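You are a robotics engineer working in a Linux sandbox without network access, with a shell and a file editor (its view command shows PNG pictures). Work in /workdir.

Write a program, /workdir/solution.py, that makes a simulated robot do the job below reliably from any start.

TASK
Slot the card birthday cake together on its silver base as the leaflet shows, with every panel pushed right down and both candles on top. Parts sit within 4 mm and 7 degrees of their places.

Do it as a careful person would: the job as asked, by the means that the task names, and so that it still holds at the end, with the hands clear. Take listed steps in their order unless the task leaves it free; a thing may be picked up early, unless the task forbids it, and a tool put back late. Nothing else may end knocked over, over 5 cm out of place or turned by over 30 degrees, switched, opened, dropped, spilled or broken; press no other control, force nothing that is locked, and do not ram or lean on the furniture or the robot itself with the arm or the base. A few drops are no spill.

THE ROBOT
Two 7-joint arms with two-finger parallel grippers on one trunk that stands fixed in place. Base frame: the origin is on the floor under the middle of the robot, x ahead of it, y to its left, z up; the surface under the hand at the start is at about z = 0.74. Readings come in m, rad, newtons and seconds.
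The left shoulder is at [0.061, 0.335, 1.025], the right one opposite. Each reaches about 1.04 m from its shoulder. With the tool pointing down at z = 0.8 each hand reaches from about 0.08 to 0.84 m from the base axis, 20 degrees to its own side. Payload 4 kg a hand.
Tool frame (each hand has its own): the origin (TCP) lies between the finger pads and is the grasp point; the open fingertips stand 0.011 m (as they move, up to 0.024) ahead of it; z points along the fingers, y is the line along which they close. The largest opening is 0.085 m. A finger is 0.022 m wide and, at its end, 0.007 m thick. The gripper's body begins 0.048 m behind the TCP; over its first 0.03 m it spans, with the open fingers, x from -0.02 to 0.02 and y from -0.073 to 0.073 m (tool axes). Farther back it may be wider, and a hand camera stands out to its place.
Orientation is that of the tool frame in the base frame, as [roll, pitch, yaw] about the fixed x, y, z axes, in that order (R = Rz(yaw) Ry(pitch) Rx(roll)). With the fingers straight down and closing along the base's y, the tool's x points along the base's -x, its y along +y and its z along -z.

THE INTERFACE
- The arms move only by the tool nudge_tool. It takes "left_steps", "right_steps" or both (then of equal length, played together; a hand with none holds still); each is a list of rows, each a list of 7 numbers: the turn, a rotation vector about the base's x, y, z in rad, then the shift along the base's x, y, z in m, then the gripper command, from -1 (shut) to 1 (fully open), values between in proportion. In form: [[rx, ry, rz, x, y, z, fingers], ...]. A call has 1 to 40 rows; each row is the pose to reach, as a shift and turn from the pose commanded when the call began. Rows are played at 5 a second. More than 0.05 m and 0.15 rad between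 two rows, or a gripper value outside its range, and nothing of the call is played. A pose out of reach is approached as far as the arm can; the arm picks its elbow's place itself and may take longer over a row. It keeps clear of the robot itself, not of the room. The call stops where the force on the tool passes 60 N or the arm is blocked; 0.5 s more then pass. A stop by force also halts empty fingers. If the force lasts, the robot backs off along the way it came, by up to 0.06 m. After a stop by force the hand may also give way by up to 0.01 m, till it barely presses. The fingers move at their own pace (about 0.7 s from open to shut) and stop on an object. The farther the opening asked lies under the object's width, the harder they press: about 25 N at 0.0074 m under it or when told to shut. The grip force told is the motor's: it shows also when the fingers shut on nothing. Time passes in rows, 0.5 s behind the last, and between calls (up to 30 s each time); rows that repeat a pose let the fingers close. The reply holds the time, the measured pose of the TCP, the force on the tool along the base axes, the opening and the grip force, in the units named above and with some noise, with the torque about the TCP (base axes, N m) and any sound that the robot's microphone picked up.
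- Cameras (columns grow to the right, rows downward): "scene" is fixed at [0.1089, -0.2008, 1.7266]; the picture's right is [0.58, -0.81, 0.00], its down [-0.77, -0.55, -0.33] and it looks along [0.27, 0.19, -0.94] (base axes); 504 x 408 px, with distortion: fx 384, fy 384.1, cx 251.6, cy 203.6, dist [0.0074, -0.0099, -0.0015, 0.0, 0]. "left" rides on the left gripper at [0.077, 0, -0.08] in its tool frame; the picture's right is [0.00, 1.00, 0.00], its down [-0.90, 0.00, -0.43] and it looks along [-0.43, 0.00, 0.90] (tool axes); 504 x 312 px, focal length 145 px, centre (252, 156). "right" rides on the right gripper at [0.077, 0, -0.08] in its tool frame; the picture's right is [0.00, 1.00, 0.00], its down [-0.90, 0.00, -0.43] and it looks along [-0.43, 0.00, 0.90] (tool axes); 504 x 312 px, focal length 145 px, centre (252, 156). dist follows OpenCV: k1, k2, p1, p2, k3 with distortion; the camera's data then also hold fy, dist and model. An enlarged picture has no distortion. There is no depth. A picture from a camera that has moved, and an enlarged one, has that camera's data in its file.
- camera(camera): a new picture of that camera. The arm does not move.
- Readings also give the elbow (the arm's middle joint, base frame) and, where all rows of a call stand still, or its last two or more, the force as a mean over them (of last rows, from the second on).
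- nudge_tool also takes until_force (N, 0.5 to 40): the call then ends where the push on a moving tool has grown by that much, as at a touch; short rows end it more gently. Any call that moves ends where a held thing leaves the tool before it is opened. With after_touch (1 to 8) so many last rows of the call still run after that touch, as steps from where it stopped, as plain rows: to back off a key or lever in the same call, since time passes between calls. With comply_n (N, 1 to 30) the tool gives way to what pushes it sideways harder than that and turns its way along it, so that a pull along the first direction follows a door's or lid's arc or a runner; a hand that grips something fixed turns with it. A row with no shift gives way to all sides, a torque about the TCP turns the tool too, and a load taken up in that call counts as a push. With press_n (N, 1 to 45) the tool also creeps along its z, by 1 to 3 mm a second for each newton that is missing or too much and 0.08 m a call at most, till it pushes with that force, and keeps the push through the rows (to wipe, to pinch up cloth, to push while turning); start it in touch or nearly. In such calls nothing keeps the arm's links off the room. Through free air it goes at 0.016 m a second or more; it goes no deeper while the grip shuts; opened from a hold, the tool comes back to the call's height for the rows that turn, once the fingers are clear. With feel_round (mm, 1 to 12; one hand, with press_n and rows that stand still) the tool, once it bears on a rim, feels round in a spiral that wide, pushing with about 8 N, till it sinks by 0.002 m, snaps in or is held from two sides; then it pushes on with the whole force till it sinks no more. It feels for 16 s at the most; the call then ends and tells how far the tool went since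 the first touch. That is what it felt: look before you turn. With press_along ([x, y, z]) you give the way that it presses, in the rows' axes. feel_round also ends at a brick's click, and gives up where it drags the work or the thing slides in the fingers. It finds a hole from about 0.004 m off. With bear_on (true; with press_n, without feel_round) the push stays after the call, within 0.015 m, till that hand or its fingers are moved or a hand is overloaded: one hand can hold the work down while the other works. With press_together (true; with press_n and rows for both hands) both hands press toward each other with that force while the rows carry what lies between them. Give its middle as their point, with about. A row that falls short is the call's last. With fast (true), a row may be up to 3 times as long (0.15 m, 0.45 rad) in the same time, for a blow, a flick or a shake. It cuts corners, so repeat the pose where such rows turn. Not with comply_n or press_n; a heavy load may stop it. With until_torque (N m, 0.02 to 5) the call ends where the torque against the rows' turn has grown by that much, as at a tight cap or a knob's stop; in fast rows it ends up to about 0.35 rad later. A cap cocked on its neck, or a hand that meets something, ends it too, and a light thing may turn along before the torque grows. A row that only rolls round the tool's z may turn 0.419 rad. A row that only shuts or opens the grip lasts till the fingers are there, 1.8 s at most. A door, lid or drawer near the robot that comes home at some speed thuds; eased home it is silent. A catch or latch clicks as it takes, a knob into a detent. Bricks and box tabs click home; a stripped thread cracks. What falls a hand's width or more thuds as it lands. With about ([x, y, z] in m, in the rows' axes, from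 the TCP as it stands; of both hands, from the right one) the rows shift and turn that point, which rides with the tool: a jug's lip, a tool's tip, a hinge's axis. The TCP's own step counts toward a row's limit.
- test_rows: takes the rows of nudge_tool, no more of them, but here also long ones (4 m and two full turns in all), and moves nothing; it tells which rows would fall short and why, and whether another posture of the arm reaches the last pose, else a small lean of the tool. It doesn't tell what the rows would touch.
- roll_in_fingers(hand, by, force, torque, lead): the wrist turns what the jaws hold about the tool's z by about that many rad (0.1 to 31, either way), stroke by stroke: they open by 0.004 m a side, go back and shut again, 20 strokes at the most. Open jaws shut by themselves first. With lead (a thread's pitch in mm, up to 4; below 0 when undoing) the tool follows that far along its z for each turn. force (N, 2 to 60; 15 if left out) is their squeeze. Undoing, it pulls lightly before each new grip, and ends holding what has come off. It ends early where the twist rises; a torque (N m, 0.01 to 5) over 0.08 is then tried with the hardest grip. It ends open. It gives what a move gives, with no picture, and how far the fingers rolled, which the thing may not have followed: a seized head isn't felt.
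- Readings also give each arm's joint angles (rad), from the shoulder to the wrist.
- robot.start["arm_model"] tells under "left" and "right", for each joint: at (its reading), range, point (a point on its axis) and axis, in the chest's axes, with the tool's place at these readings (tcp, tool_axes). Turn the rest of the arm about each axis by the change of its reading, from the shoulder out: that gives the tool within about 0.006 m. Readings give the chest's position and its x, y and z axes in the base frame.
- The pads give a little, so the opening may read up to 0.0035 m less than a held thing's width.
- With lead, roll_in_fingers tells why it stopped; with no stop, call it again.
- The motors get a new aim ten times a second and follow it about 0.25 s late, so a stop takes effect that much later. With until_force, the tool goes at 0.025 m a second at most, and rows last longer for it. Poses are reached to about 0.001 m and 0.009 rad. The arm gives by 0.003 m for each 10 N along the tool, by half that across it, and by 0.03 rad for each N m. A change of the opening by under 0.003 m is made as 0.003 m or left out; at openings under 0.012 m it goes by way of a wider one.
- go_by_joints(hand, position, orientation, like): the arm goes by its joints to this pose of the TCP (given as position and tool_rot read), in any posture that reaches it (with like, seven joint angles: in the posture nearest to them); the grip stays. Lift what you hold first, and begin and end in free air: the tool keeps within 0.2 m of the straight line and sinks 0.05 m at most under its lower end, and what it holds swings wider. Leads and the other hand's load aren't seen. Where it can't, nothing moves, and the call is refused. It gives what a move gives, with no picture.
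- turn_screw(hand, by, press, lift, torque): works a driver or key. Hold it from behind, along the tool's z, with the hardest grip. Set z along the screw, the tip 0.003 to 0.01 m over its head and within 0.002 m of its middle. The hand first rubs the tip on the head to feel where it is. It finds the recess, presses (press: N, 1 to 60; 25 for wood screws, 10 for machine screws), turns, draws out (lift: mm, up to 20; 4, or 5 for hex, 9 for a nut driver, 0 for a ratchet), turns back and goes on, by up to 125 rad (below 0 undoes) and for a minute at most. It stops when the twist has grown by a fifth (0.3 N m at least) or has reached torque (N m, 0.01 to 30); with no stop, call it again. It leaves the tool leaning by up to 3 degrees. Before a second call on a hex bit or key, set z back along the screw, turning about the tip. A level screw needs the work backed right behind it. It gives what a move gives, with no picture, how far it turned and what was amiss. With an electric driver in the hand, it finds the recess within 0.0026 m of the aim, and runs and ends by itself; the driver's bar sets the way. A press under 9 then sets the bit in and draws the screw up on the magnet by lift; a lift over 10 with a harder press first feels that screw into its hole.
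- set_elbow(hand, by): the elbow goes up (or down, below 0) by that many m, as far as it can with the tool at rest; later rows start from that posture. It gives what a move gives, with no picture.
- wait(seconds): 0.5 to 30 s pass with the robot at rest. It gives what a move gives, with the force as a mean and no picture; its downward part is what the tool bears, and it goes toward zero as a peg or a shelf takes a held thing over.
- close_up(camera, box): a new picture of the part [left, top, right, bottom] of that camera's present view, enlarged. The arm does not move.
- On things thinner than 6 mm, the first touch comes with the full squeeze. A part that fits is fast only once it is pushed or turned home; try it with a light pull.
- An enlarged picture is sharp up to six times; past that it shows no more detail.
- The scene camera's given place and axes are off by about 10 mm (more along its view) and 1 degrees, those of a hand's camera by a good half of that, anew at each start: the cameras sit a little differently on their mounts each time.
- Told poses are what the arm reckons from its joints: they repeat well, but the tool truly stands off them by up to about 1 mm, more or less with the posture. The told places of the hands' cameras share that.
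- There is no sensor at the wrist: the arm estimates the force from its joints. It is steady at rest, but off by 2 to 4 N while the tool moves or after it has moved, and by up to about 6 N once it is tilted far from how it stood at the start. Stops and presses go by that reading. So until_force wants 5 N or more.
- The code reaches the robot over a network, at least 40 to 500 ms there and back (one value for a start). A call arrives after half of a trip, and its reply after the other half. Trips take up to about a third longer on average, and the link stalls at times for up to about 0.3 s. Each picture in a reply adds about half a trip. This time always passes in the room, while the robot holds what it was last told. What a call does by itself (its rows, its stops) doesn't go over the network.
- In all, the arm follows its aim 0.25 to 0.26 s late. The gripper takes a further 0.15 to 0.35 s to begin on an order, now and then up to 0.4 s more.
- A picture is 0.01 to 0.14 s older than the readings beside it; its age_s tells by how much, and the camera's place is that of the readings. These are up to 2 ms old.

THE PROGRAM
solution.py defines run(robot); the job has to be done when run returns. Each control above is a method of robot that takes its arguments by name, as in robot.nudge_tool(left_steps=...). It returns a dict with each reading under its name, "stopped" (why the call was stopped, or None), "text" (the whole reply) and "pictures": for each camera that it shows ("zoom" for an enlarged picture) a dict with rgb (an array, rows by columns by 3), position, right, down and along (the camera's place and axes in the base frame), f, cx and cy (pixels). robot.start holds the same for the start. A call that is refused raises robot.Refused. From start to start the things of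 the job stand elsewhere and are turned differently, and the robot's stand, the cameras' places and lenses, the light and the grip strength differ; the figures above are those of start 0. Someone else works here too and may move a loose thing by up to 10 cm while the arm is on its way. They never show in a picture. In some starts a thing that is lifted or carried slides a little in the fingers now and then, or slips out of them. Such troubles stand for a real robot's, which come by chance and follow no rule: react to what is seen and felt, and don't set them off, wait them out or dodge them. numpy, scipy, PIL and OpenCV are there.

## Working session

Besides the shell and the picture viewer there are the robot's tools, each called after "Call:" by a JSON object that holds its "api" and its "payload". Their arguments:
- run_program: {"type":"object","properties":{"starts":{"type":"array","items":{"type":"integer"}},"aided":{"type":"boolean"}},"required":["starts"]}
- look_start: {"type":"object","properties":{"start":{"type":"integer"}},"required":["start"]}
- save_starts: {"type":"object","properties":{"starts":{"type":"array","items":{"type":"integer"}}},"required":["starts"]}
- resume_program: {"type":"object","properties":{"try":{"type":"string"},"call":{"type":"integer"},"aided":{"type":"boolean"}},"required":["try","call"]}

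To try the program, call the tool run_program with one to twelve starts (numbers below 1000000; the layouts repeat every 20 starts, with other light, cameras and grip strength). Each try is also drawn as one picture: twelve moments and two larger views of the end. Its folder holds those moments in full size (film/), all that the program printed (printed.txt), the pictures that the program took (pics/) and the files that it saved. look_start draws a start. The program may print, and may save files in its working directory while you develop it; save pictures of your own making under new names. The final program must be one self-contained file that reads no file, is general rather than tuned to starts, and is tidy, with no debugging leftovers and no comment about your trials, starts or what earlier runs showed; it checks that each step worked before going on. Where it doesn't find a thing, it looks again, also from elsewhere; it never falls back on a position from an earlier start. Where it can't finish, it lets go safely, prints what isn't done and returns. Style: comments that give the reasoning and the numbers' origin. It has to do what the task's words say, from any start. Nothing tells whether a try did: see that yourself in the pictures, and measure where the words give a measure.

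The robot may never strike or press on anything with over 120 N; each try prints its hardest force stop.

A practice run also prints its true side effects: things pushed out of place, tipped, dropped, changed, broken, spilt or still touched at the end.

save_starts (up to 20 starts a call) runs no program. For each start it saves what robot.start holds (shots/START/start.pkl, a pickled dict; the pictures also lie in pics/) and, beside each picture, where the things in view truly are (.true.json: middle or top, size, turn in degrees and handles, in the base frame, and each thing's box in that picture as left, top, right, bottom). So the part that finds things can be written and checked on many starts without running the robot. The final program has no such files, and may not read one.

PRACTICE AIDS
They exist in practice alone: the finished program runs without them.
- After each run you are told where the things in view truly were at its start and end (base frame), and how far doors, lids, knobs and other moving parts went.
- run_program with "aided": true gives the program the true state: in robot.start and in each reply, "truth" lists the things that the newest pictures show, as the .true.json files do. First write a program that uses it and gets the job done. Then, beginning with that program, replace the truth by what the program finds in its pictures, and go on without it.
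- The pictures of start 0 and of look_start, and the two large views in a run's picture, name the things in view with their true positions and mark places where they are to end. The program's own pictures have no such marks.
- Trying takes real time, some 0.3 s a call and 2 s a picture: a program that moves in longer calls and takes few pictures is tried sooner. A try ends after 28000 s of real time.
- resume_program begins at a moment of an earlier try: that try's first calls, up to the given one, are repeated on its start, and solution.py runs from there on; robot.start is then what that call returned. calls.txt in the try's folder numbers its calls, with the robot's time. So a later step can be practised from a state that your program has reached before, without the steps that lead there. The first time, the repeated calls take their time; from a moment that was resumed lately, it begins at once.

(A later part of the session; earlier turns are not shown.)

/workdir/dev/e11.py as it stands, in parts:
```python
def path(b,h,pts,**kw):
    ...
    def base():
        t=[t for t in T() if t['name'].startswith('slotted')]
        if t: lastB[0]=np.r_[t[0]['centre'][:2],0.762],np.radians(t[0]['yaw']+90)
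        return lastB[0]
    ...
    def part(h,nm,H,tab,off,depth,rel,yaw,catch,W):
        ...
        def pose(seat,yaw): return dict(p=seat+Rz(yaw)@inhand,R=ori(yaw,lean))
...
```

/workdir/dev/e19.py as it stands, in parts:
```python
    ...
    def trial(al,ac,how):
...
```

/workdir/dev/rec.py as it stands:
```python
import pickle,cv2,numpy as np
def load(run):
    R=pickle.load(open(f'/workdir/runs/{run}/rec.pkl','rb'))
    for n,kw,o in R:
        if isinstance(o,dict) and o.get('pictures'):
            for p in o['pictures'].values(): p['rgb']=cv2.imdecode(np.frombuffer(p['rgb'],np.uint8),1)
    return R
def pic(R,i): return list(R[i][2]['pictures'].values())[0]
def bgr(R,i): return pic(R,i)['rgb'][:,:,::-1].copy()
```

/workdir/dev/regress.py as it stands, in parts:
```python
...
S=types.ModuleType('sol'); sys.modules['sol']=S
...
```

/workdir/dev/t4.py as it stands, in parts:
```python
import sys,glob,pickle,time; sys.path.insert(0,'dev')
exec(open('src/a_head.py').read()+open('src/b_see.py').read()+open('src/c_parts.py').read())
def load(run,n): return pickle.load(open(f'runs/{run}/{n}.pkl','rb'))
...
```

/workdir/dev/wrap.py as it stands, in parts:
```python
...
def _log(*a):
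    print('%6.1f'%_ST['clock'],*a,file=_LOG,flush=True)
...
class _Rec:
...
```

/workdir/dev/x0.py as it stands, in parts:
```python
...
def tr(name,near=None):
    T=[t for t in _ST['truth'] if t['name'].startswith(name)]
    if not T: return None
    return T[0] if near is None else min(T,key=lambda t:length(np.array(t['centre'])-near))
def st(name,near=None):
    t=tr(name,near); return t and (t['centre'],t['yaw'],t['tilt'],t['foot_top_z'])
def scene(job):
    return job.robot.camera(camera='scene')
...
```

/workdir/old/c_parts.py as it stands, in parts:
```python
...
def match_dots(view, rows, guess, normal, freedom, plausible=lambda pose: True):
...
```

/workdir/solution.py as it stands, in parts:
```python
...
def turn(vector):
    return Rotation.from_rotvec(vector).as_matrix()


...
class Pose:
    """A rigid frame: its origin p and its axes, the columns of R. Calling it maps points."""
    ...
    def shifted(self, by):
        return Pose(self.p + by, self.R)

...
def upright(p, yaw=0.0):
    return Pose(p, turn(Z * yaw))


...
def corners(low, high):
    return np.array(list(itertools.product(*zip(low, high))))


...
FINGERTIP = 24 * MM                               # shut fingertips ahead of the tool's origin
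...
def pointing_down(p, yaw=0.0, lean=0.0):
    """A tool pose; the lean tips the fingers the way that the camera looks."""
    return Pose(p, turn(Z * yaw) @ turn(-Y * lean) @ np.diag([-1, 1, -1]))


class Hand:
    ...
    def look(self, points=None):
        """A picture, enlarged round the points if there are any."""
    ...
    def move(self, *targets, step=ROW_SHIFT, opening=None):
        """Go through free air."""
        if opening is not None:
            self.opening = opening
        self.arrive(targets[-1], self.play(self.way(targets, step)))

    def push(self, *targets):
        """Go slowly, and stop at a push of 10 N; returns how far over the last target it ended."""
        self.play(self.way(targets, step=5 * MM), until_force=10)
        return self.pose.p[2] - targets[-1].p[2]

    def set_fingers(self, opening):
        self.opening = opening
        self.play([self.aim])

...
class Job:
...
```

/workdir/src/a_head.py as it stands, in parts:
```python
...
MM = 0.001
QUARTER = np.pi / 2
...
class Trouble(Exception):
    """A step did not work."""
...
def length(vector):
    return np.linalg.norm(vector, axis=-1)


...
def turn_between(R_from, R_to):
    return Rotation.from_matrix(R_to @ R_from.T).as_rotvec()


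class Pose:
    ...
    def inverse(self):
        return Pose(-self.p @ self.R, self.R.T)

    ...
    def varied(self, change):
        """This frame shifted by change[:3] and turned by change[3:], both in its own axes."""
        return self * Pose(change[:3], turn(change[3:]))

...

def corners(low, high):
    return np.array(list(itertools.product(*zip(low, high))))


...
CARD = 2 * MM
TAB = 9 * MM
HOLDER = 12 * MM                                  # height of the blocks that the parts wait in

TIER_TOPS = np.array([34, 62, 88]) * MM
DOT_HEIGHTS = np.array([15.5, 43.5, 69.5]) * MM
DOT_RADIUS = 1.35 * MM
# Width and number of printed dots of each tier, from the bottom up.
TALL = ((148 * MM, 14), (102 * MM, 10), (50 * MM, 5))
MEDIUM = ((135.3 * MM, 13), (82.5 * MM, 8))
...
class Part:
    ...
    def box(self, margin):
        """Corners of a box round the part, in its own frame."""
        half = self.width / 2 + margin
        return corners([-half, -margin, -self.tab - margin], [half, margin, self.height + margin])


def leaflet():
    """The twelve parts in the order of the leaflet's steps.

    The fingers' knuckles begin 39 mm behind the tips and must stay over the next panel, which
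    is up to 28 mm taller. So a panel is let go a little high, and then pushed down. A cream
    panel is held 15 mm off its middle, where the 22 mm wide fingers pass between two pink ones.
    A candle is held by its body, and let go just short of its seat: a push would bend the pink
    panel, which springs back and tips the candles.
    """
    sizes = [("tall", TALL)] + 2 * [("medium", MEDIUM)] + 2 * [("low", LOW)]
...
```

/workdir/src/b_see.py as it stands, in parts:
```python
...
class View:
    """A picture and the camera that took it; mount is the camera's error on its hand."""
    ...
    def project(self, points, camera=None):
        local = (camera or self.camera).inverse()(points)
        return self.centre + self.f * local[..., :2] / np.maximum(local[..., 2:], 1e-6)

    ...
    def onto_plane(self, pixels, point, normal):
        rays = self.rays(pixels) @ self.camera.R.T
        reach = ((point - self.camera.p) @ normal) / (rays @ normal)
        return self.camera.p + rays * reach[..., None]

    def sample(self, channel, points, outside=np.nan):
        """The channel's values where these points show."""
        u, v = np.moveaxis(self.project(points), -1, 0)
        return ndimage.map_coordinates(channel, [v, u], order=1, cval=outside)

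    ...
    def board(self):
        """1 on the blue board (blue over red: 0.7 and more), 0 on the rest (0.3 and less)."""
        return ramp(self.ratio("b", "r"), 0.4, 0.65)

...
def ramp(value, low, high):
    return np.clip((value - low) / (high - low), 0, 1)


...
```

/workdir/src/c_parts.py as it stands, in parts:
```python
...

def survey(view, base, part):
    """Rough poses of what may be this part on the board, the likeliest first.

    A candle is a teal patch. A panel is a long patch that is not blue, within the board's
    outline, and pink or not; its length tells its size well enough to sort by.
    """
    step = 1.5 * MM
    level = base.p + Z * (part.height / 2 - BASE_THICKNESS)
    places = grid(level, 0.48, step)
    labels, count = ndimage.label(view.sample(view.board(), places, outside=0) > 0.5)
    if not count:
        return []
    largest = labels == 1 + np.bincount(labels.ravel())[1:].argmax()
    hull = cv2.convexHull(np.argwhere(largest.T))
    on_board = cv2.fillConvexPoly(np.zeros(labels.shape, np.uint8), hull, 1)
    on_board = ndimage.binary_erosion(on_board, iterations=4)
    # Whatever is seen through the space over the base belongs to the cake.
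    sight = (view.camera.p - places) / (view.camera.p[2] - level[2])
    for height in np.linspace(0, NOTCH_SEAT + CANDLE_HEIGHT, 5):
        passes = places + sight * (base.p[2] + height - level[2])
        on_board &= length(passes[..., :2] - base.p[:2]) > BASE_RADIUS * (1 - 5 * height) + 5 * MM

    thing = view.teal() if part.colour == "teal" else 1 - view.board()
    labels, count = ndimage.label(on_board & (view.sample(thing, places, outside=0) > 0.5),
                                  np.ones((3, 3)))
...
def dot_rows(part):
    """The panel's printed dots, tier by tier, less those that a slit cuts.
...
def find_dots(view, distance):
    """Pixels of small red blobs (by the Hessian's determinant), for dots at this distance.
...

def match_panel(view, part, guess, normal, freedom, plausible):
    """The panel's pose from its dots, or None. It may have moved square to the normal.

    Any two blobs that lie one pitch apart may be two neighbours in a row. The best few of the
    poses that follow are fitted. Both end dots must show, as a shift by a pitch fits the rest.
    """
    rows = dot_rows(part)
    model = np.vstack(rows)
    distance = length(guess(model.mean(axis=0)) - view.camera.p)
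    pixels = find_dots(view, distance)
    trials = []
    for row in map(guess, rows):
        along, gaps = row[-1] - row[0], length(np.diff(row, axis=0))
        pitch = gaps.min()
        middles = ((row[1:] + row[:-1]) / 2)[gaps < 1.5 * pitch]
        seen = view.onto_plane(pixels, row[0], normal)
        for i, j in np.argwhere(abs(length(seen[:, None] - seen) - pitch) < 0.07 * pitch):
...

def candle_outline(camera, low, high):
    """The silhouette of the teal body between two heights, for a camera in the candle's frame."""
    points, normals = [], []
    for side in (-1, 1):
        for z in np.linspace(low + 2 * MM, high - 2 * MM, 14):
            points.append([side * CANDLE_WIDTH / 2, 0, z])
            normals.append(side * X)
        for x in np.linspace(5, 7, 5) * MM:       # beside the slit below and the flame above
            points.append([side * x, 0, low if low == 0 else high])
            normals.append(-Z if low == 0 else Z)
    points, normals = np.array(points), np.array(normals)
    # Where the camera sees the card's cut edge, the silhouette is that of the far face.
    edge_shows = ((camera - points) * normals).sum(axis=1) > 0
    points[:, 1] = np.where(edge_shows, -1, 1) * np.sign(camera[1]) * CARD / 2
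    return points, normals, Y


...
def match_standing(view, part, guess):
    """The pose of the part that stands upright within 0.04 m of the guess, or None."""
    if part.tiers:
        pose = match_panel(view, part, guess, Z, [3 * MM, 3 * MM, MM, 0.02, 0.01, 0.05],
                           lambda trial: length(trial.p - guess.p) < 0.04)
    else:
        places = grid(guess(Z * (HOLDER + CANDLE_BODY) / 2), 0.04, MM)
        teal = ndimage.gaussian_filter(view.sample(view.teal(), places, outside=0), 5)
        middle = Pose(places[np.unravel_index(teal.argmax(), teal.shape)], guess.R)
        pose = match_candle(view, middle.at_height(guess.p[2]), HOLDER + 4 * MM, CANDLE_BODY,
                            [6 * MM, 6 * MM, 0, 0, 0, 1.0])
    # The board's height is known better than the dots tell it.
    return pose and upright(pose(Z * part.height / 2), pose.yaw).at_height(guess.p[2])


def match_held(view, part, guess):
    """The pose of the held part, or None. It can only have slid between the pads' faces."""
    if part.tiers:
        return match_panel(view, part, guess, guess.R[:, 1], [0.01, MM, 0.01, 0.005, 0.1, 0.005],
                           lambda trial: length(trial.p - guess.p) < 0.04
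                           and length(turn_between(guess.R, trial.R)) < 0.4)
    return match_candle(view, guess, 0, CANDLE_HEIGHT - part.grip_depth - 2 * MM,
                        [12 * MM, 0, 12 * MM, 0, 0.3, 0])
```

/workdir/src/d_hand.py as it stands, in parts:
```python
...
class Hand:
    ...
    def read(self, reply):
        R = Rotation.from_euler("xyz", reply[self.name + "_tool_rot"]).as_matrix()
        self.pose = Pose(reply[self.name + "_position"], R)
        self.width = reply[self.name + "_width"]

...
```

Call:
{"api": "run_program", "payload": {"starts": [1], "aided": true}}

```text
start 1: the program ran to its end; ended at 46 s after 18 calls; force stops 0; side effects: none; picture: runs/029_start1/film.png
truly, at the start (base frame, m): low pink card panel middle [0.328, 0.305, 0.771], turned -90.0 degrees; medium pink card panel middle [0.497, 0.305, 0.785], turned -90.0 degrees; tall pink card panel middle [0.553, 0.305, 0.798], turned -90.0 degrees; medium pink card panel middle [0.441, 0.305, 0.785], turned -90.0 degrees; low pink card panel middle [0.384, 0.305, 0.771], turned -90.0 degrees; low cream card panel middle [0.384, -0.275, 0.767], turned -90.0 degrees; medium cream card panel middle [0.44, -0.275, 0.781], turned -90.0 degrees; tall cream card panel middle [0.552, -0.275, 0.794], turned -90.0 degrees; medium cream card panel middle [0.496, -0.275, 0.781], turned -90.0 degrees; low cream card panel middle [0.328, -0.275, 0.767], turned -90.0 degrees; card candle middle [0.325, 0.055, 0.777], turned -90.0 degrees; card candle middle [0.325, -0.025, 0.777], turned -90.0 degrees; slotted silver base middle [0.465, 0.015, 0.756], turned -90.0 degrees; blue project board middle [0.44, 0.015, 0.751], turned -90.0 degrees; birthday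 cake leaflet middle [0.76, 0.061, 0.873], turned -88.0 degrees
truly, at the end (base frame, m): low pink card panel middle [0.328, 0.305, 0.771], turned -90.0 degrees; medium pink card panel middle [0.497, 0.305, 0.785], turned -90.0 degrees; tall pink card panel middle [0.291, 0.206, 0.751], turned 179.0 degrees; medium pink card panel middle [0.441, 0.305, 0.785], turned -90.0 degrees; low pink card panel middle [0.384, 0.305, 0.771], turned -90.0 degrees; low cream card panel middle [0.384, -0.275, 0.767], turned -90.0 degrees; medium cream card panel middle [0.44, -0.275, 0.781], turned -90.0 degrees; tall cream card panel middle [0.552, -0.275, 0.794], turned -90.0 degrees; medium cream card panel middle [0.496, -0.275, 0.781], turned -90.0 degrees; low cream card panel middle [0.328, -0.275, 0.767], turned -90.0 degrees; card candle middle [0.325, 0.055, 0.777], turned -90.0 degrees; card candle middle [0.325, -0.025, 0.777], turned -90.0 degrees; blue project board middle [0.44, 0.015, 0.751], turned -90.0 degrees; slotted silver base middle [0.465, 0.015, 0.756], turned -90.0 degrees; birthday cake leaflet middle [0.76, 0.061, 0.873], turned -88.0 degrees
```

```bash
cd /workdir && cat runs/029_start1/log.txt | cut -c1-200; ls runs/029_start1/pics runs/029_start1/film
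```

```text
   8.1 #1 unwind left off [-0.2, -0.4, 0.2] q [0.037, 0.237, -0.026, 1.532, 0.003, 1.375, -0.059] 
  16.6 #2 unwind right off [-0.3, 0.5, 0.3] q [0.152, 0.243, 0.021, 1.525, -0.002, 1.377, -0.126] 
  22.9 #5 push short -0.1 lat [-0.3, -0.7] F [-0.4, -0.3, -0.5]  
  24.3 #6 take tall pink panel True 
  38.6 #13 unwind left off [-0.0, 0.1, -0.2] q [0.239, 0.483, 0.337, 1.189, -0.155, 1.497, 0.073] 
  38.6 laid ([0.291, 0.206, 0.751], 179.0, 90, [0.75, 0.752])
  44.6 at [0.49, 0.384, -0.375, 2.295, 1.283, -0.393, 0.963] [0.1999, -0.2619, 1.4161]
runs/029_start1/film:
00_0s.png
01_8s.png
02_17s.png
03_17s.png
04_23s.png
05_28s.png
06_34s.png
07_39s.png
08_39s.png
09_45s.png
10_46s.png
11_46s.png

runs/029_start1/pics:
000_left.json
000_left.png
000_right.json
000_right.png
000_scene.json
000_scene.png
005_scene.json
005_scene.png
020_scene.json
020_scene.png
024_zoom.json
024_zoom.png
025_scene.json
025_scene.png
```

View /workdir/runs/029_start1/film.png

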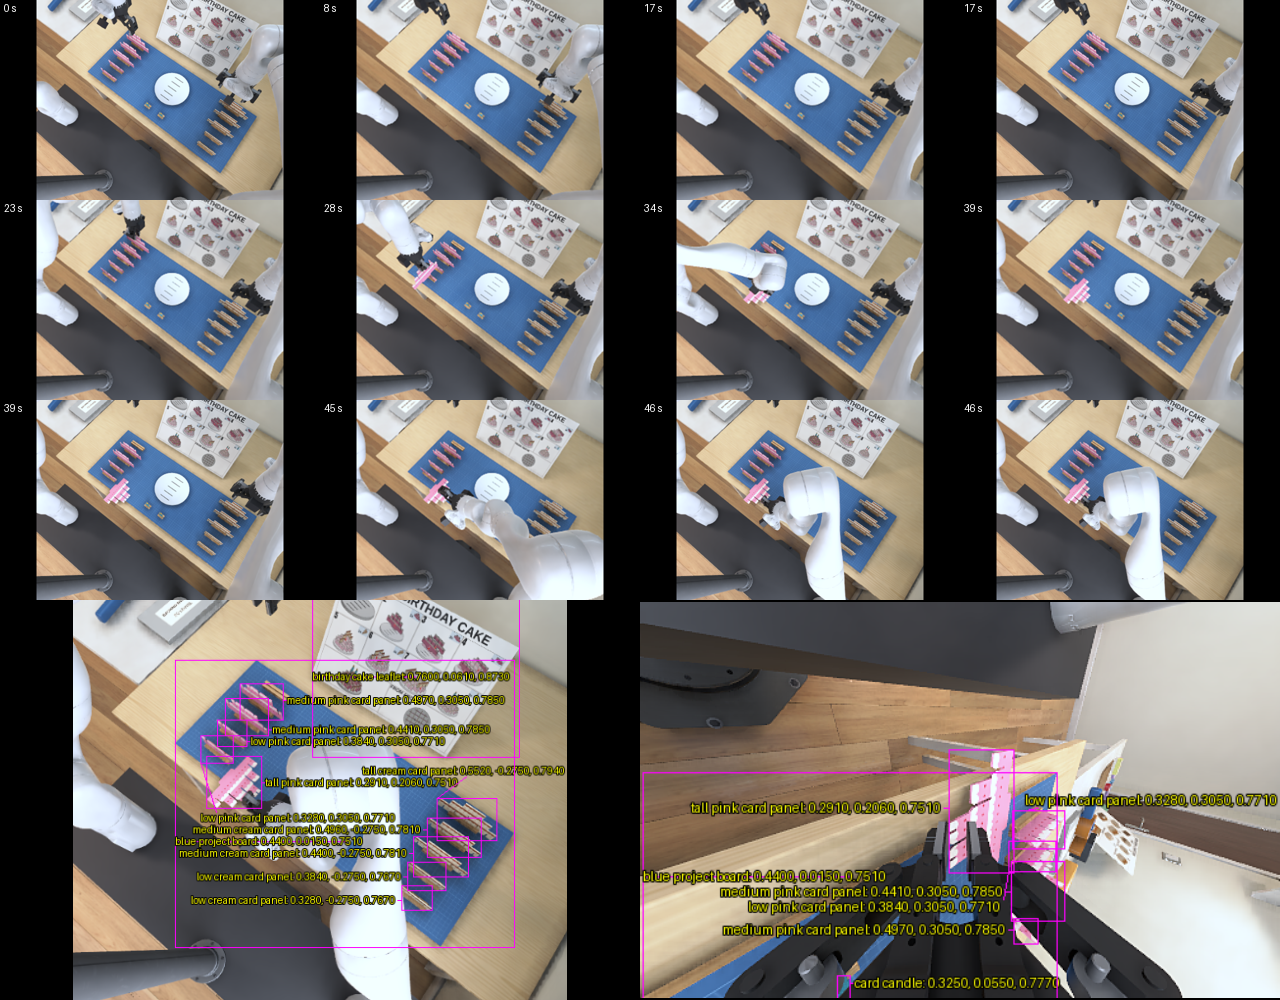

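```bash
cd /workdir && cat > dev/x2.py <<'E'
def run(robot):
    robot=_Rec(robot); 
    robot.start['pictures']=robot.start.get('pictures') or {}
    for h in ('left','right'): robot.start['pictures'][h]=robot.camera(camera=h)['pictures'][h]
    scene(type('J',(),{'robot':robot}))
    job=Job(robot); job.base=upright([.465,.015,.762]); L,R=job.hands; B=job.base.p; edge=B[0]-.185
    def say(tag):
        scene(job); o=_ST['last']; _log(tag,o['right_position'],o['right_ft_force'],o['right_width'],st('tall pink'))
    c=np.array(tr('tall pink')['centre']); H=.097
    th=np.pi/4; w=.014; R.opening=w
    def tool(tip,th=th,w=w):
        Rm=turn(X*th)@pointing_down([0,0,0],0).R
        return Pose(tip-Rm@[0,0,FINGERTIP]-turn(X*th)@(-Y*w/2),Rm)
    top=np.array([edge-.014,c[1]-.0485,.75])
    R.move(tool(top+[0,-.008,0.002])); 
    s=R.push(tool(top+[0,-.008,-.012])); say('touch'); z=-.012+s; _log('tip z at touch',z)
    z+=.0025
    R.move(tool(top+[0,-.008,z]),step=.005); say('clear')
    R.move(tool(top+[0,.007,z]),step=.003); say('under')
    for a in (5,15,25,35):
        a=np.radians(a)
        R.move(tool(top+[0,.007+H*(1-np.cos(a))+a*.008,z+H*np.sin(a)]),step=.004); say('lift')
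    R.look(R.pose(corners([-.05]*3,[.05]*3)))
    R.set_fingers(0); say('shut')
    R.move(R.aim.shifted(Z*.06)); say('up')
    R.move(pointing_down(R.aim.p+[0,0,.03],0)); say('vertical')
    R.look(R.pose(corners([-.05]*3,[.05]*3)))
    _pk.dump(_REC,open('rec.pkl','wb'))
E
cat src/*.py dev/wrap.py dev/x0.py dev/x2.py > solution.py
```

```text
(no output)
```

Call:
{"api": "resume_program", "payload": {"try": "029_start1", "call": 18, "aided": true}}

```text
start 1: the program ran to its end; ended at 65 s after 26 calls; force stops 0; side effects: none; picture: runs/030_start1/film.png
truly, at the start (base frame, m): low pink card panel middle [0.328, 0.305, 0.771], turned -90.0 degrees; medium pink card panel middle [0.497, 0.305, 0.785], turned -90.0 degrees; tall pink card panel middle [0.553, 0.305, 0.798], turned -90.0 degrees; medium pink card panel middle [0.441, 0.305, 0.785], turned -90.0 degrees; low pink card panel middle [0.384, 0.305, 0.771], turned -90.0 degrees; low cream card panel middle [0.384, -0.275, 0.767], turned -90.0 degrees; medium cream card panel middle [0.44, -0.275, 0.781], turned -90.0 degrees; tall cream card panel middle [0.552, -0.275, 0.794], turned -90.0 degrees; medium cream card panel middle [0.496, -0.275, 0.781], turned -90.0 degrees; low cream card panel middle [0.328, -0.275, 0.767], turned -90.0 degrees; card candle middle [0.325, 0.055, 0.777], turned -90.0 degrees; card candle middle [0.325, -0.025, 0.777], turned -90.0 degrees; slotted silver base middle [0.465, 0.015, 0.756], turned -90.0 degrees; blue project board middle [0.44, 0.015, 0.751], turned -90.0 degrees; birthday cake leaflet middle [0.76, 0.061, 0.873], turned -88.0 degrees
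truly, at the end (base frame, m): low pink card panel middle [0.328, 0.305, 0.771], turned -90.0 degrees; medium pink card panel middle [0.497, 0.305, 0.785], turned -90.0 degrees; tall pink card panel middle [0.292, 0.218, 0.751], turned 175.0 degrees; medium pink card panel middle [0.441, 0.305, 0.785], turned -90.0 degrees; low pink card panel middle [0.384, 0.305, 0.771], turned -90.0 degrees; low cream card panel middle [0.384, -0.275, 0.767], turned -90.0 degrees; medium cream card panel middle [0.44, -0.275, 0.781], turned -90.0 degrees; tall cream card panel middle [0.552, -0.275, 0.794], turned -90.0 degrees; medium cream card panel middle [0.496, -0.275, 0.781], turned -90.0 degrees; low cream card panel middle [0.328, -0.275, 0.767], turned -90.0 degrees; card candle middle [0.325, 0.055, 0.777], turned -90.0 degrees; card candle middle [0.325, -0.025, 0.777], turned -90.0 degrees; blue project board middle [0.44, 0.015, 0.751], turned -90.0 degrees; slotted silver base middle [0.465, 0.015, 0.756], turned -90.0 degrees; birthday cake leaflet middle [0.76, 0.061, 0.873], turned -88.0 degrees
```

```bash
cd /workdir && cat runs/030_start1/log.txt | cut -c1-200; cat runs/030_start1/printed.txt | tail
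```

```text
  49.1 #5 push short 4.6 lat [-0.3, 2.83] F [0.7, -4.8, 7.4]  
  49.1 touch [0.2663, 0.1369, 0.7645] [0.7, -4.8, 7.4] 0.0136 ([0.291, 0.206, 0.751], 179.0, 90, [0.75, 0.752])
  49.1 tip z at touch -0.007420310216783011
  50.4 clear [0.2654, 0.1384, 0.7673] [0.9, 0.5, -2.2] 0.0136 ([0.291, 0.206, 0.751], 179.0, 90, [0.75, 0.752])
  52.4 under [0.2657, 0.1529, 0.7676] [2.1, -0.4, -0.5] 0.0136 ([0.292, 0.208, 0.751], 179.0, 90, [0.75, 0.752])
  53.9 lift [0.2659, 0.1546, 0.7768] [2.7, 1.3, -1.0] 0.0136 ([0.292, 0.211, 0.755], 178.0, 85, [0.75, 0.76])
  55.6 lift [0.2656, 0.1573, 0.7912] [2.4, 0.6, -0.3] 0.0136 ([0.292, 0.214, 0.762], 177.0, 77, [0.75, 0.774])
  57.5 lift [0.266, 0.1652, 0.8075] [2.1, -1.2, -1.2] 0.0136 ([0.292, 0.218, 0.751], 175.0, 90, [0.75, 0.752])
  59.3 lift [0.266, 0.175, 0.8221] [1.6, -0.2, 0.1] 0.0136 ([0.292, 0.218, 0.751], 175.0, 90, [0.75, 0.752])
  60.7 shut [0.266, 0.175, 0.8222] [1.8, -0.3, 0.1] 0.0 ([0.292, 0.218, 0.751], 175.0, 90, [0.75, 0.752])
  62.2 up [0.2664, 0.1748, 0.8821] [1.1, 1.1, -1.0] 0.0 ([0.292, 0.218, 0.751], 175.0, 90, [0.75, 0.752])
  65.1 vertical [0.2655, 0.1751, 0.9117] [1.0, 0.8, 1.4] 0.0 ([0.292, 0.218, 0.751], 175.0, 90, [0.75, 0.752])
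```

```bash
cd /workdir && cat >> dev/x0.py <<'E'
def resumed(robot):
    robot=_Rec(robot); robot.start['pictures']=dict(robot.start.get('pictures') or {})
    for h in ('left','right'): robot.start['pictures'][h]=robot.camera(camera=h)['pictures'][h]
    robot.camera(camera='scene')
    job=Job(robot)
    for h in job.hands: h.opening=max(h.width,0) if h.width>.004 else 0
    return job
E
cat > dev/x2.py <<'E'
def run(robot):
    job=resumed(robot); job.base=upright([.465,.015,.762]); L,R=job.hands; B=job.base.p; edge=B[0]-.185
    def say(tag):
        scene(job); o=_ST['last']; _log(tag,o['right_position'],o['right_ft_force'],o['right_width'],st('tall pink'))
    c=np.array(tr('tall pink')['centre']); H=.097
    th=np.radians(55); w=.013; R.opening=w; psi=-.2
    def tool(tip,th=th,w=w):
        Rm=turn(Z*psi)@turn(X*th)@pointing_down([0,0,0],0).R
        return Pose(tip-Rm@[0,0,FINGERTIP]-turn(Z*psi)@turn(X*th)@(-Y*w/2),Rm)
    top=np.array([edge-.015,c[1]-.0485,.75])
    R.move(tool(top+[0,-.008,0.012])); R.move(tool(top+[0,-.008,0.002])); 
    s=R.push(tool(top+[0,-.008,-.009])); say('touch'); z=-.009+s; _log('tip z at touch',z)
    z+=.001
    R.move(tool(top+[0,-.008,z]),step=.005); say('clear')
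    R.move(tool(top+[0,.010,z]),step=.003); say('under')
    R.set_fingers(0); say('shut')
    for k in range(3):
        R.move(R.aim.shifted(Z*.025+Y*.003),step=.005); say('up')
    R.look(R.pose(corners([-.05]*3,[.05]*3)))
    R.move(pointing_down(R.aim.p+[0,0,.06],0)); say('vertical')
    R.look(R.pose(corners([-.05]*3,[.05]*3)))
    _pk.dump(_REC,open('rec.pkl','wb'))
E
cat src/*.py dev/wrap.py dev/x0.py dev/x2.py > solution.py
```

```text
(no output)
```

Call:
{"api": "resume_program", "payload": {"try": "029_start1", "call": 18, "aided": true}}

```text
start 1: the program ran to its end; ended at 65 s after 23 calls; force stops 0; side effects: cake pink2 is still touched; picture: runs/031_start1/film.png
truly, at the start (base frame, m): low pink card panel middle [0.328, 0.305, 0.771], turned -90.0 degrees; medium pink card panel middle [0.497, 0.305, 0.785], turned -90.0 degrees; tall pink card panel middle [0.553, 0.305, 0.798], turned -90.0 degrees; medium pink card panel middle [0.441, 0.305, 0.785], turned -90.0 degrees; low pink card panel middle [0.384, 0.305, 0.771], turned -90.0 degrees; low cream card panel middle [0.384, -0.275, 0.767], turned -90.0 degrees; medium cream card panel middle [0.44, -0.275, 0.781], turned -90.0 degrees; tall cream card panel middle [0.552, -0.275, 0.794], turned -90.0 degrees; medium cream card panel middle [0.496, -0.275, 0.781], turned -90.0 degrees; low cream card panel middle [0.328, -0.275, 0.767], turned -90.0 degrees; card candle middle [0.325, 0.055, 0.777], turned -90.0 degrees; card candle middle [0.325, -0.025, 0.777], turned -90.0 degrees; slotted silver base middle [0.465, 0.015, 0.756], turned -90.0 degrees; blue project board middle [0.44, 0.015, 0.751], turned -90.0 degrees; birthday cake leaflet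 middle [0.76, 0.061, 0.873], turned -88.0 degrees
truly, at the end (base frame, m): low pink card panel middle [0.328, 0.305, 0.771], turned -90.0 degrees; medium pink card panel middle [0.497, 0.305, 0.785], turned -90.0 degrees; tall pink card panel middle [0.281, 0.16, 0.829], turned 180.0 degrees; medium pink card panel middle [0.441, 0.305, 0.785], turned -90.0 degrees; low pink card panel middle [0.384, 0.305, 0.771], turned -90.0 degrees; low cream card panel middle [0.384, -0.275, 0.767], turned -90.0 degrees; medium cream card panel middle [0.44, -0.275, 0.781], turned -90.0 degrees; tall cream card panel middle [0.552, -0.275, 0.794], turned -90.0 degrees; medium cream card panel middle [0.496, -0.275, 0.781], turned -90.0 degrees; low cream card panel middle [0.328, -0.275, 0.767], turned -90.0 degrees; card candle middle [0.325, 0.055, 0.777], turned -90.0 degrees; card candle middle [0.325, -0.025, 0.777], turned -90.0 degrees; blue project board middle [0.44, 0.015, 0.751], turned -90.0 degrees; slotted silver base middle [0.465, 0.015, 0.756], turned -90.0 degrees; birthday cake leaflet middle [0.76, 0.061, 0.873], turned -88.0 degrees
```

```bash
cd /workdir && cat runs/031_start1/log.txt | cut -c1-200; cat runs/031_start1/printed.txt | tail
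```

```text
  50.4 #6 push short 2.7 lat [0.15, 2.27] F [-0.2, -1.9, 4.9]  
  50.4 touch [0.2617, 0.134, 0.7628] [-0.2, -1.9, 4.9] 0.0141 ([0.291, 0.206, 0.751], 179.0, 90, [0.75, 0.752])
  50.4 tip z at touch -0.006290322760303493
  51.4 clear [0.2615, 0.1349, 0.7649] [0.5, 2.0, 0.6] 0.0136 ([0.291, 0.206, 0.751], 179.0, 90, [0.75, 0.752])
  53.5 under [0.2619, 0.1507, 0.765] [2.7, -3.5, 5.6] 0.0136 ([0.292, 0.208, 0.751], 178.0, 90, [0.75, 0.752])
  54.8 shut [0.2617, 0.1526, 0.7644] [2.4, 0.4, 2.9] 0.0061 ([0.293, 0.212, 0.752], 177.0, 89, [0.75, 0.754])
  56.9 up [0.2625, 0.1549, 0.7889] [2.0, 0.5, 0.1] 0.004 ([0.294, 0.213, 0.765], 177.0, 75, [0.748, 0.782])
  58.9 up [0.2618, 0.1573, 0.8138] [1.3, 0.6, -0.9] 0.0029 ([0.292, 0.21, 0.777], 176.0, 59, [0.746, 0.808])
  61.0 up [0.262, 0.1606, 0.8383] [2.3, 2.0, -3.1] 0.0024 ([0.292, 0.212, 0.799], 176.0, 56, [0.765, 0.834])
  64.9 vertical [0.2622, 0.1604, 0.8972] [1.0, 0.3, 0.0] 0.0024 ([0.281, 0.16, 0.829], 180.0, 9, [0.769, 0.888])
```

```bash
cd /workdir && python - <<'E'
import pickle,cv2,numpy as np
R=pickle.load(open('runs/028_start100/rec.pkl','rb'))
L=open('runs/028_start100/log.txt').read().split('\n')
import re
ids=[int(re.search(r'#(\d+)',l).group(1)) for l in L if 'match_standing from' in l]
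ims=[]
for i in [ids[k] for k in (0,3,5,6,8,10)]:
    p=R[i][2]['pictures']['zoom']; ims.append(cv2.imdecode(np.frombuffer(p['rgb'],np.uint8),1)[...,::-1])
ims=[cv2.copyMakeBorder(m,0,max(0,312-m.shape[0]),0,max(0,504-m.shape[1]),0)[:312,:504] for m in ims]
cv2.imwrite('view/a.png',np.vstack([np.hstack(ims[:3]),np.hstack(ims[3:])]))
print({k:v for k,v in p.items() if k!='rgb'},R[i][1])
E
```

```text
{'position': array([4.931e-01, 1.000e-04, 9.458e-01]), 'right': array([-0.0012, -1.    , -0.0015]), 'down': array([-7.355e-01, -1.000e-04,  6.775e-01]), 'along': array([-0.6775,  0.002 , -0.7355]), 'f': 832.4, 'cx': 243.9, 'cy': 220.5, 'age_s': 0.022} {'camera': 'right', 'box': [232.7735960395375, 117.66257060623013, 273.9771964670332, 171.8573484643508]}
```

View /workdir/view/a.png

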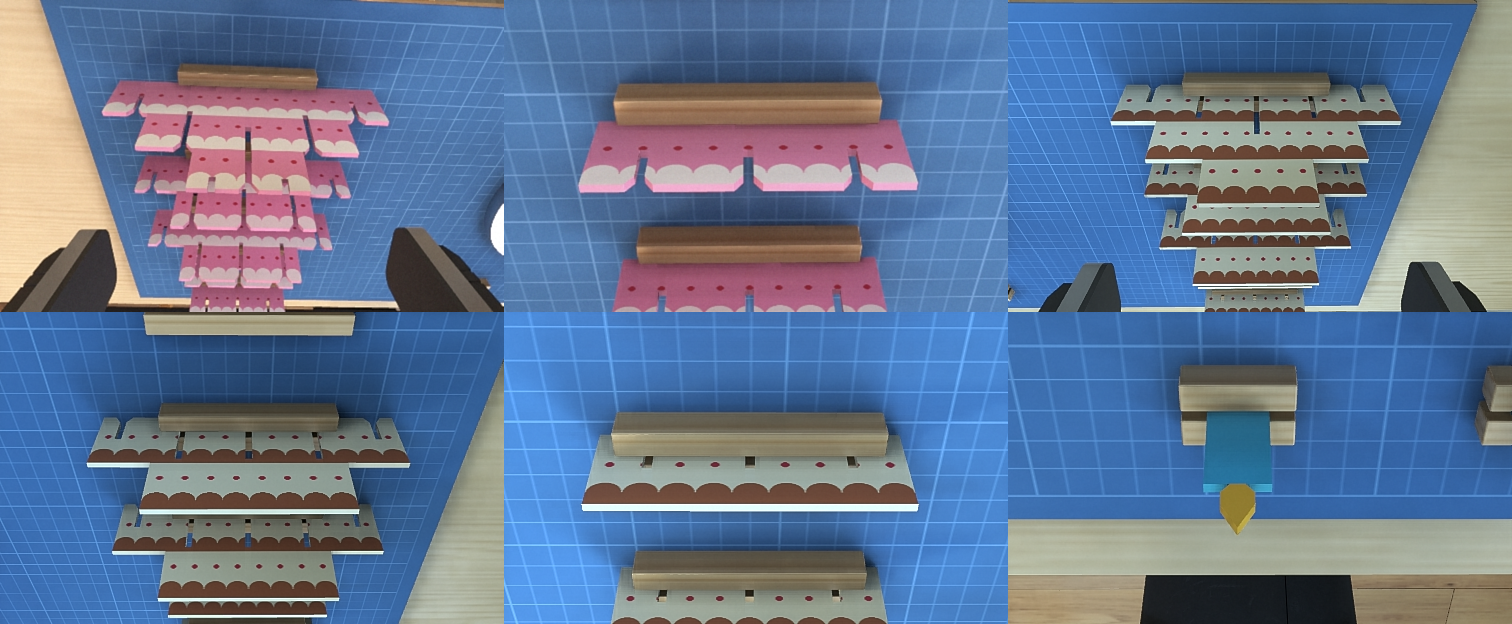

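```bash
cd /workdir && cat dev/capture.py dev/regress.py dev/replay.py | head -120
```

```text
"""Replay recorded tries with their own solution.py and store the arguments of the vision calls: python dev/capture.py 014"""
import sys,glob,os,types,pickle,numpy as np
sys.path.insert(0,'/workdir/dev')
from rec import *
os.makedirs('/workdir/cases',exist_ok=True); os.chdir('/tmp')
for d in sorted(glob.glob(f'/workdir/runs/{sys.argv[1]}_start*')):
    run=d.split('/')[-1]
    if os.path.exists(f'/workdir/cases/{run}.pkl') or not os.path.exists(d+'/rec.pkl'): continue
    R=load(run); src=open(d+'/solution.py').read().split('# ======== dev wrapper')[0]
    m=types.ModuleType('sol'); sys.modules['sol']=m; exec(src,m.__dict__)
    class Fake:
        class Refused(Exception): pass
        start=R[0][2]; i=0
        def __getattr__(s,n):
            def f(**kw):
                s.i+=1
                assert R[s.i][0]==n,(s.i,R[s.i][0],n)
                if isinstance(R[s.i][2],str): raise s.Refused(R[s.i][2])
                return R[s.i][2]
            return f
    fake=Fake(); C=[]
    P=lambda p: p and (p.p,p.R)
    def hook(name):
        f=getattr(m,name)
        def g(view,part,guess):
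            r=f(view,part,guess)
            C.append(dict(fn=name,i=fake.i,mount=P(view.told.inverse()*view.camera),part=part.name,guess=P(guess),res=P(r))); return r
        setattr(m,name,g)
    hook('match_standing'); hook('match_held')
    try: m.run(fake)
    except (AssertionError,IndexError) as e: print('diverged',run,e)
    pickle.dump(C,open(f'/workdir/cases/{run}.pkl','wb')); print(run,len(C))
"""Current vision on the captured calls; prints where it differs."""
import sys,glob,os,types,pickle,numpy as np,time
sys.path.insert(0,'/workdir/dev')
from rec import *
S=types.ModuleType('sol'); sys.modules['sol']=S
exec(''.join(open(f).read() for f in sorted(glob.glob('/workdir/src/*.py'))),S.__dict__)
if __name__=='__main__':
  parts={p.name:p for p in S.leaflet()}; n=0; D=[]; T=[]
  for f in sorted(glob.glob('/workdir/cases/%s*.pkl'%(sys.argv[1] if len(sys.argv)>1 else ''))):
    run=os.path.basename(f)[:-4]; R=load(run)
    for c in pickle.load(open(f,'rb')):
        v=S.View(pic(R,c['i']),S.Pose(*c['mount'])); t=time.time()
        r=getattr(S,c['fn'])(v,parts[c['part']],S.Pose(*c['guess'])); n+=1; T.append(time.time()-t)
        if (r is None)!=(c['res'] is None): print(run,c['i'],c['fn'],c['part'],'was',c['res'] is not None,'now',r is not None)
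        elif r is not None:
            d=(r.p-c['res'][0])*1e3; D.append(np.linalg.norm(d))
            if D[-1]>0.5: print(run,c['i'],c['fn'],c['part'],'moved',d.round(1))
  print(n,'cases; median move %.3f; time max %.1f mean %.2f'%(np.median(D),max(T),np.mean(T)))
"""Re-run the current sources against a recorded try (replies are taken in order)."""
import sys,glob,os; sys.path.insert(0,'/workdir/dev')
from rec import *
SRC=''.join(open(f).read() for f in sorted(glob.glob('/workdir/src/*.py')))
def logged_mounts(run):
    G={'__name__':'sol'}; import types; m=types.ModuleType('sol'); sys.modules['sol']=m; exec(SRC,m.__dict__); S=m
    R=load(run); M={}; B={}
    zs=[i for i,(n,kw,o) in enumerate(R) if n=='close_up']
    T=[t for t in R[0][2]['truth'] if 'slotted' in t['name']][0]['centre'] if 'truth' in R[0][2] else None
    for h in('left','right'):
        ids=[i for i in zs if R[i][1]['camera']==h][:4]
        near=S.Pose([*R[ids[0]-1][2][h+'_position'][:2],.762])
        es=[S.empty_base_edges(S.View(pic(R,i)),near)[1] for i in ids]
        M[h],B[h],_=S.fit_mount(es,near)
    return S,R,M,B
```

```bash
cd /workdir && python dev/capture.py 028 2>&1 | tail -13; cat > dev/t10.py <<'E'
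import sys; sys.path.insert(0,'/workdir/dev')
from regress import *
import cv2
parts={p.name:p for p in S.leaflet()}
R=load('028_start100'); ims=[]
for c in pickle.load(open('/workdir/cases/028_start100.pkl','rb')):
    p=parts[c['part']]
    if c['res'] is None or not p.tiers or 'medium' in p.name: continue
    v=S.View(pic(R,c['i']),S.Pose(*c['mount'])); pose=S.Pose(*c['res'])
    s=np.sign(pose.inverse()(v.camera.p)[1])
    xs=np.arange(-80,80,.25)*1e-3; zs=np.arange(92,-12,-.25)*1e-3
    pts=xs[None,:,None]*S.X+zs[:,None,None]*S.Z+S.Y*s*1e-3
    im=np.stack([v.sample(v.rgb[...,k],pose(pts),0) for k in range(3)],-1); ims.append(im[...,::-1])
    g=np.log(im[:,abs(xs)<.022,1]+8).mean(1)
    print(p.name,' '.join('%.1f'%g[np.argmin(abs(zs-z*1e-3))] for z in range(14,int(p.height*1e3)+2,2)))
cv2.imwrite('/workdir/view/a.png',np.vstack([np.hstack(ims[:2]),np.hstack(ims[3:5])]))
E
python dev/t10.py
```

```text
The cake is built.
028_start106 16
The cake is built.
028_start107 12
The cake is built.
028_start108 12
The cake is built.
028_start109 12
Stopped: it would not go into its place.
Not done: medium pink panel, low pink panel, low pink panel, tall cream panel, medium cream panel, medium cream panel, low cream panel, low cream panel, candle, candle
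028_start110 19
The cake is built.
028_start111 12
tall pink panel 4.7 4.6 4.6 4.7 4.7 4.7 5.0 5.2 5.3 5.3 5.3 4.8 4.8 4.8 4.8 4.6 4.8 4.8 4.8 4.9 5.1 5.2 5.3 5.3 5.1 4.8 4.8 4.8 4.6 4.8 4.8 4.8 4.9 5.2 5.1 5.2 5.2 5.0
low pink panel 4.7 4.5 4.7 4.8 4.8 4.8 5.1 5.2 5.2 5.2 5.2
low pink panel 4.6 4.4 4.6 4.6 4.7 4.7 5.0 5.1 5.2 5.2 5.1
tall cream panel 4.7 4.5 5.0 5.0 5.0 5.1 4.5 4.3 4.3 4.3 4.6 5.1 5.1 5.1 5.1 4.9 5.2 5.2 5.2 5.2 4.7 4.4 4.3 4.3 4.6 5.2 5.2 5.2 4.8 5.1 5.1 5.1 5.1 4.5 4.3 4.3 4.3 4.8
low cream panel 4.9 4.8 5.1 5.2 5.2 5.2 4.6 4.4 4.4 4.4 4.9
low cream panel 4.7 4.6 4.9 5.0 5.0 5.0 4.4 4.2 4.2 4.2 4.3[ WARN:0@0.690] global loadsave.cpp:1063 imwrite_ Unsupported depth image for selected encoder is fallbacked to CV_8U.
```

View /workdir/view/a.png

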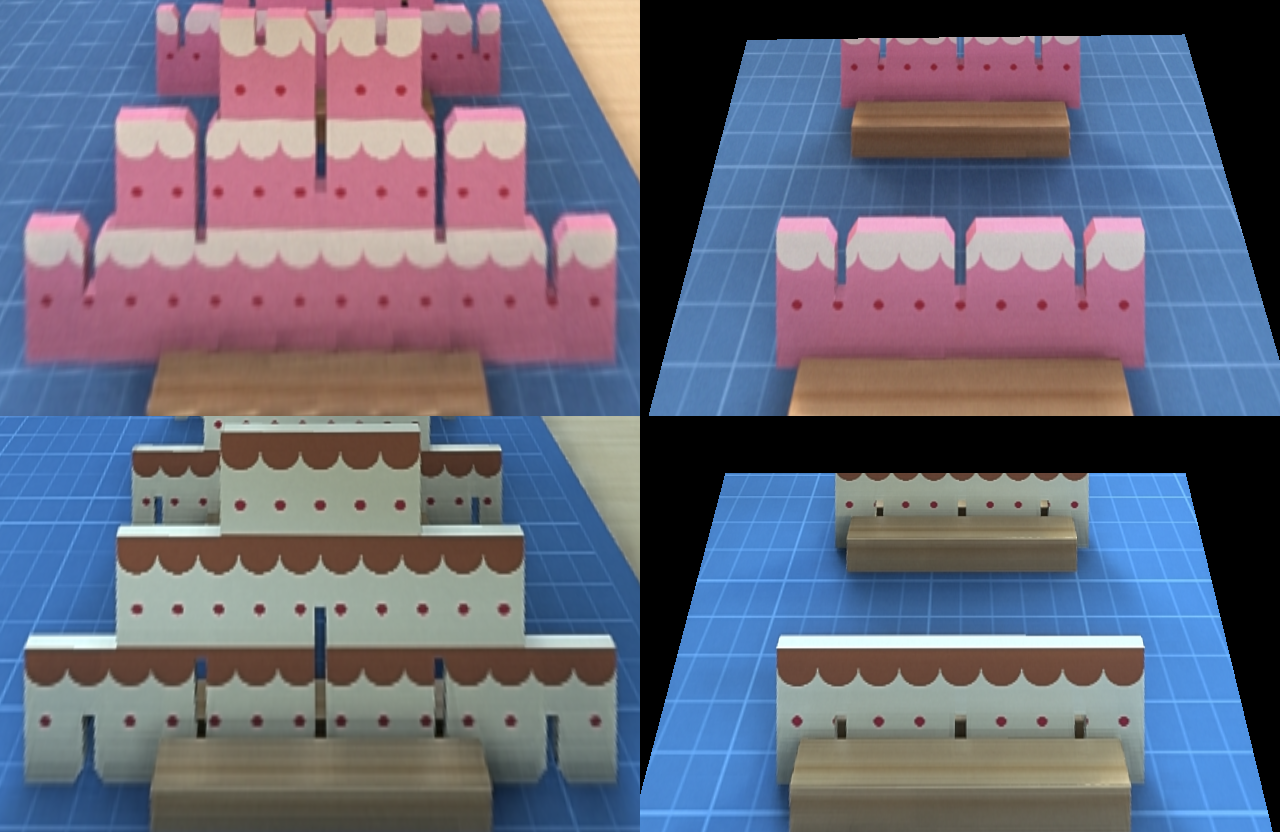

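```bash
cd /workdir && python - <<'E'
import re
def sub(f,a,b,n=1):
    s=open(f).read(); assert s.count(a)>=1,(f,a); open(f,'w').write(s.replace(a,b,n))
# ---- head
f='src/a_head.py'
sub(f,'''TAB = 9 * MM
''','''TAB, TAB_WIDTH = 9 * MM, 50 * MM
''')
sub(f,'''DOT_RADIUS = 1.35 * MM
''','''DOT_RADIUS = 1.35 * MM
ICING = 8.5 * MM                                  # the printed band along each tier's top
''')
sub(f,'''def corners(low, high):''','''def flat(points):
    """Points seen from above, as complex numbers: multiplying turns them."""
    return points[..., 0] + 1j * points[..., 1]


def corners(low, high):''')
sub(f,'''        return corners([-half, -margin, -self.tab - margin], [half, margin, self.height + margin])
''','''        return corners([-half, -margin, -self.tab - margin], [half, margin, self.height + margin])

    def outline(self):
        """Points round the part's edge, 2 mm apart; their mean is near its centre of mass."""
        widths = [width for width, _ in self.tiers] or [self.width]
        levels = [0, *TIER_TOPS[:len(widths) - 1], self.height]
        side = [(TAB_WIDTH / 2, 0, -self.tab), (TAB_WIDTH / 2, 0, 0)] if self.tab else []
        side += [(width / 2, 0, z) for k, width in enumerate(widths) for z in levels[k:k + 2]]
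        ring = np.array(side + [(-x, y, z) for x, y, z in side[::-1]] + side[:1])
        return np.vstack([np.linspace(a, b, round(length(b - a) / (2 * MM)), endpoint=False)
                          for a, b in zip(ring, ring[1:])])
''')
# ---- parts
f='src/c_parts.py'
sub(f,'''def survey(view, base, part):''','''def board_area(view, places):
    """Which of a grid's places lie within the outline of the largest blue patch."""
    labels, count = ndimage.label(view.sample(view.board(), places, outside=0) > 0.5)
    if not count:
        raise Trouble("the board is not in view")
    largest = labels == 1 + np.bincount(labels.ravel())[1:].argmax()
    hull = cv2.convexHull(np.argwhere(largest.T))
    return cv2.fillConvexPoly(np.zeros(labels.shape, np.uint8), hull, 1) > 0


def survey(view, base, part):''')
sub(f,'''    labels, count = ndimage.label(view.sample(view.board(), places, outside=0) > 0.5)
    if not count:
        return []
    largest = labels == 1 + np.bincount(labels.ravel())[1:].argmax()
    hull = cv2.convexHull(np.argwhere(largest.T))
    on_board = cv2.fillConvexPoly(np.zeros(labels.shape, np.uint8), hull, 1)
    on_board = ndimage.binary_erosion(on_board, iterations=4)
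''','''    on_board = ndimage.binary_erosion(board_area(view, places), iterations=4)
''')
sub(f,'''def match_panel(view, part, guess, normal, freedom, plausible):
    """The panel's pose from its dots, or None. It may have moved square to the normal.
''','''def match_dots(view, rows, guess, normal, freedom, plausible=None):
    """A panel's pose from these rows of dots, or None. It may have moved square to the normal.
''')
sub(f,'''    rows = dot_rows(part)
    model = np.vstack(rows)
''','''    model = np.vstack(rows)
''')
sub(f,'''        pose = match_panel(view, part, guess, Z, [3 * MM, 3 * MM, MM, 0.02, 0.01, 0.05],
                           lambda trial: length(trial.p - guess.p) < 0.04)''','''        pose = match_dots(view, dot_rows(part), guess, Z, [3 * MM, 3 * MM, MM, 0.02, 0.01, 0.05],
                          lambda trial: length(trial.p - guess.p) < 0.04)''')
sub(f,'''        return match_panel(view, part, guess, guess.R[:, 1], [0.01, MM, 0.01, 0.005, 0.1, 0.005],
                           lambda trial: length(trial.p - guess.p) < 0.04
                           and length(turn_between(guess.R, trial.R)) < 0.4)''','''        return match_dots(view, dot_rows(part), guess, guess.R[:, 1],
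                          [0.01, MM, 0.01, 0.005, 0.1, 0.005],
                          lambda trial: length(trial.p - guess.p) < 0.04
                          and length(turn_between(guess.R, trial.R)) < 0.4)''')
sub(f,'''def candle_outline(camera''','''def match_icing(view, part, poses):
    """For each pose, how well the bands of icing show where it puts them, from -1 to 1.

    In green light they are brighter than a pink card and darker than a cream one.
    """
    heights = np.arange(HOLDER + MM / 2, part.height, MM)
    tier = np.searchsorted(TIER_TOPS, heights)
    along = np.array(part.tiers)[tier, :1] * np.linspace(-0.46, 0.46, 16)
    points = (along[..., None] * X + heights[:, None, None] * Z).reshape(-1, 3)
    bright = np.repeat((TIER_TOPS[tier] - heights < ICING) == (part.colour == "pink"), 16)
    green = view.sample(np.log(view.rgb[..., 1] + 8), np.array([pose(points) for pose in poses]), 0)
    green -= green.mean(axis=1, keepdims=True)
    return (green * bright).mean(axis=1) / (green.std(axis=1) * bright.std() + 1e-6)


def candle_outline(camera''')
s=open(f).read().rstrip('\n')
s+='''


def match_fallen(view, part, board):
    """The pose of the panel however it lies, or None; board is the height of the board's top.

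    The bottom row of dots gives a line. It is sought at several heights, as match_dots allows
    for 7 % of the distance, and a sloping row looks like a lower one. The icing and the other
    dots then tell how the panel is rolled round that line; it cannot reach into the board.
    """
    rows, outline, to_row = dot_rows(part), part.outline(), Pose(Z * DOT_HEIGHTS[0])
    for height in np.array([10, 45, 80, -30]) * MM:
        middle = view.onto_plane(np.array(view.rgb.shape[1::-1]) / 2, Z * (board + height), Z)
        line = match_dots(view, rows[:1], Pose(middle, turn(X * QUARTER)) * to_row.inverse(), Z,
                          [0.02, 0.05, 0.02, 0, 0.05, 0.3])
        if line is None:
            continue
        poses = [line * to_row.varied([0, 0, 0, roll, 0, 0]) * to_row.inverse()
                 for roll in np.radians(np.arange(360))]
        distance = length(line.p - view.camera.p)
        dots = view.project(np.array([pose(np.vstack(rows)) for pose in poses]))
        apart = cKDTree(find_dots(view, distance)).query(dots)[0] * distance / view.f
        sunk = np.array([board - pose(outline)[:, 2].min() for pose in poses])
        icing = match_icing(view, part, poses)
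        best = np.argmax(icing - ramp(apart, 0, 2 * MM).mean(axis=1) - ramp(sunk, 0, 0.05))
        if icing[best] > 0.5:
            return poses[best]
    return None


'''
open(f,'w').write(s)
E
cat > dev/t11.py <<'E'
import sys; sys.path.insert(0,'/workdir/dev')
from regress import *
parts={p.name:p for p in S.leaflet()}
for f in sorted(glob.glob('/workdir/cases/028*.pkl')):
    run=os.path.basename(f)[:-4]; R=load(run); out=[]
    for c in pickle.load(open(f,'rb')):
        p=parts[c['part']]
        if c['res'] is None or not p.tiers: continue
        v=S.View(pic(R,c['i']),S.Pose(*c['mount'])); pose=S.Pose(*c['res'])
        out.append('%.2f'%S.match_icing(v,p,[pose])[0])
    print(run,*out)
E
python dev/t11.py
```

```text
028_start100 0.70 0.73 0.79 0.72 0.76 0.70 0.64 0.63 0.57 0.54
028_start101 0.78 0.84 0.84 0.79 0.81 0.70 0.66 0.62 0.51 0.46
028_start102 0.52 0.56 0.58 0.68 0.69 0.70 0.64 0.64 0.47 0.49
028_start103 0.67 0.69 0.75 0.74 0.77 0.65 0.56 0.58 0.45 0.41
028_start104 0.51 0.52 0.57 0.67 0.72 0.65 0.60 0.57 0.48 0.43
028_start105 0.65
028_start106 0.64 0.52 0.72 0.74 0.70 0.75 0.67 0.60 0.56 0.45 0.36 0.68
028_start107 0.75 0.85 0.87 0.81 0.83 0.59 0.51 0.55 0.50 0.44
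028_start108 0.62 0.71 0.71 0.71 0.75 0.59 0.63 0.62 0.55 0.42
028_start109 0.55 0.59 0.66 0.71 0.75 0.74 0.62 0.56 0.51 0.41
028_start110 0.55 0.38 0.55 0.70 0.20 0.10 0.07 0.17 0.20 0.09
028_start111 0.70 0.73 0.74 0.77 0.79 0.66 0.56 0.58 0.43 0.35
```

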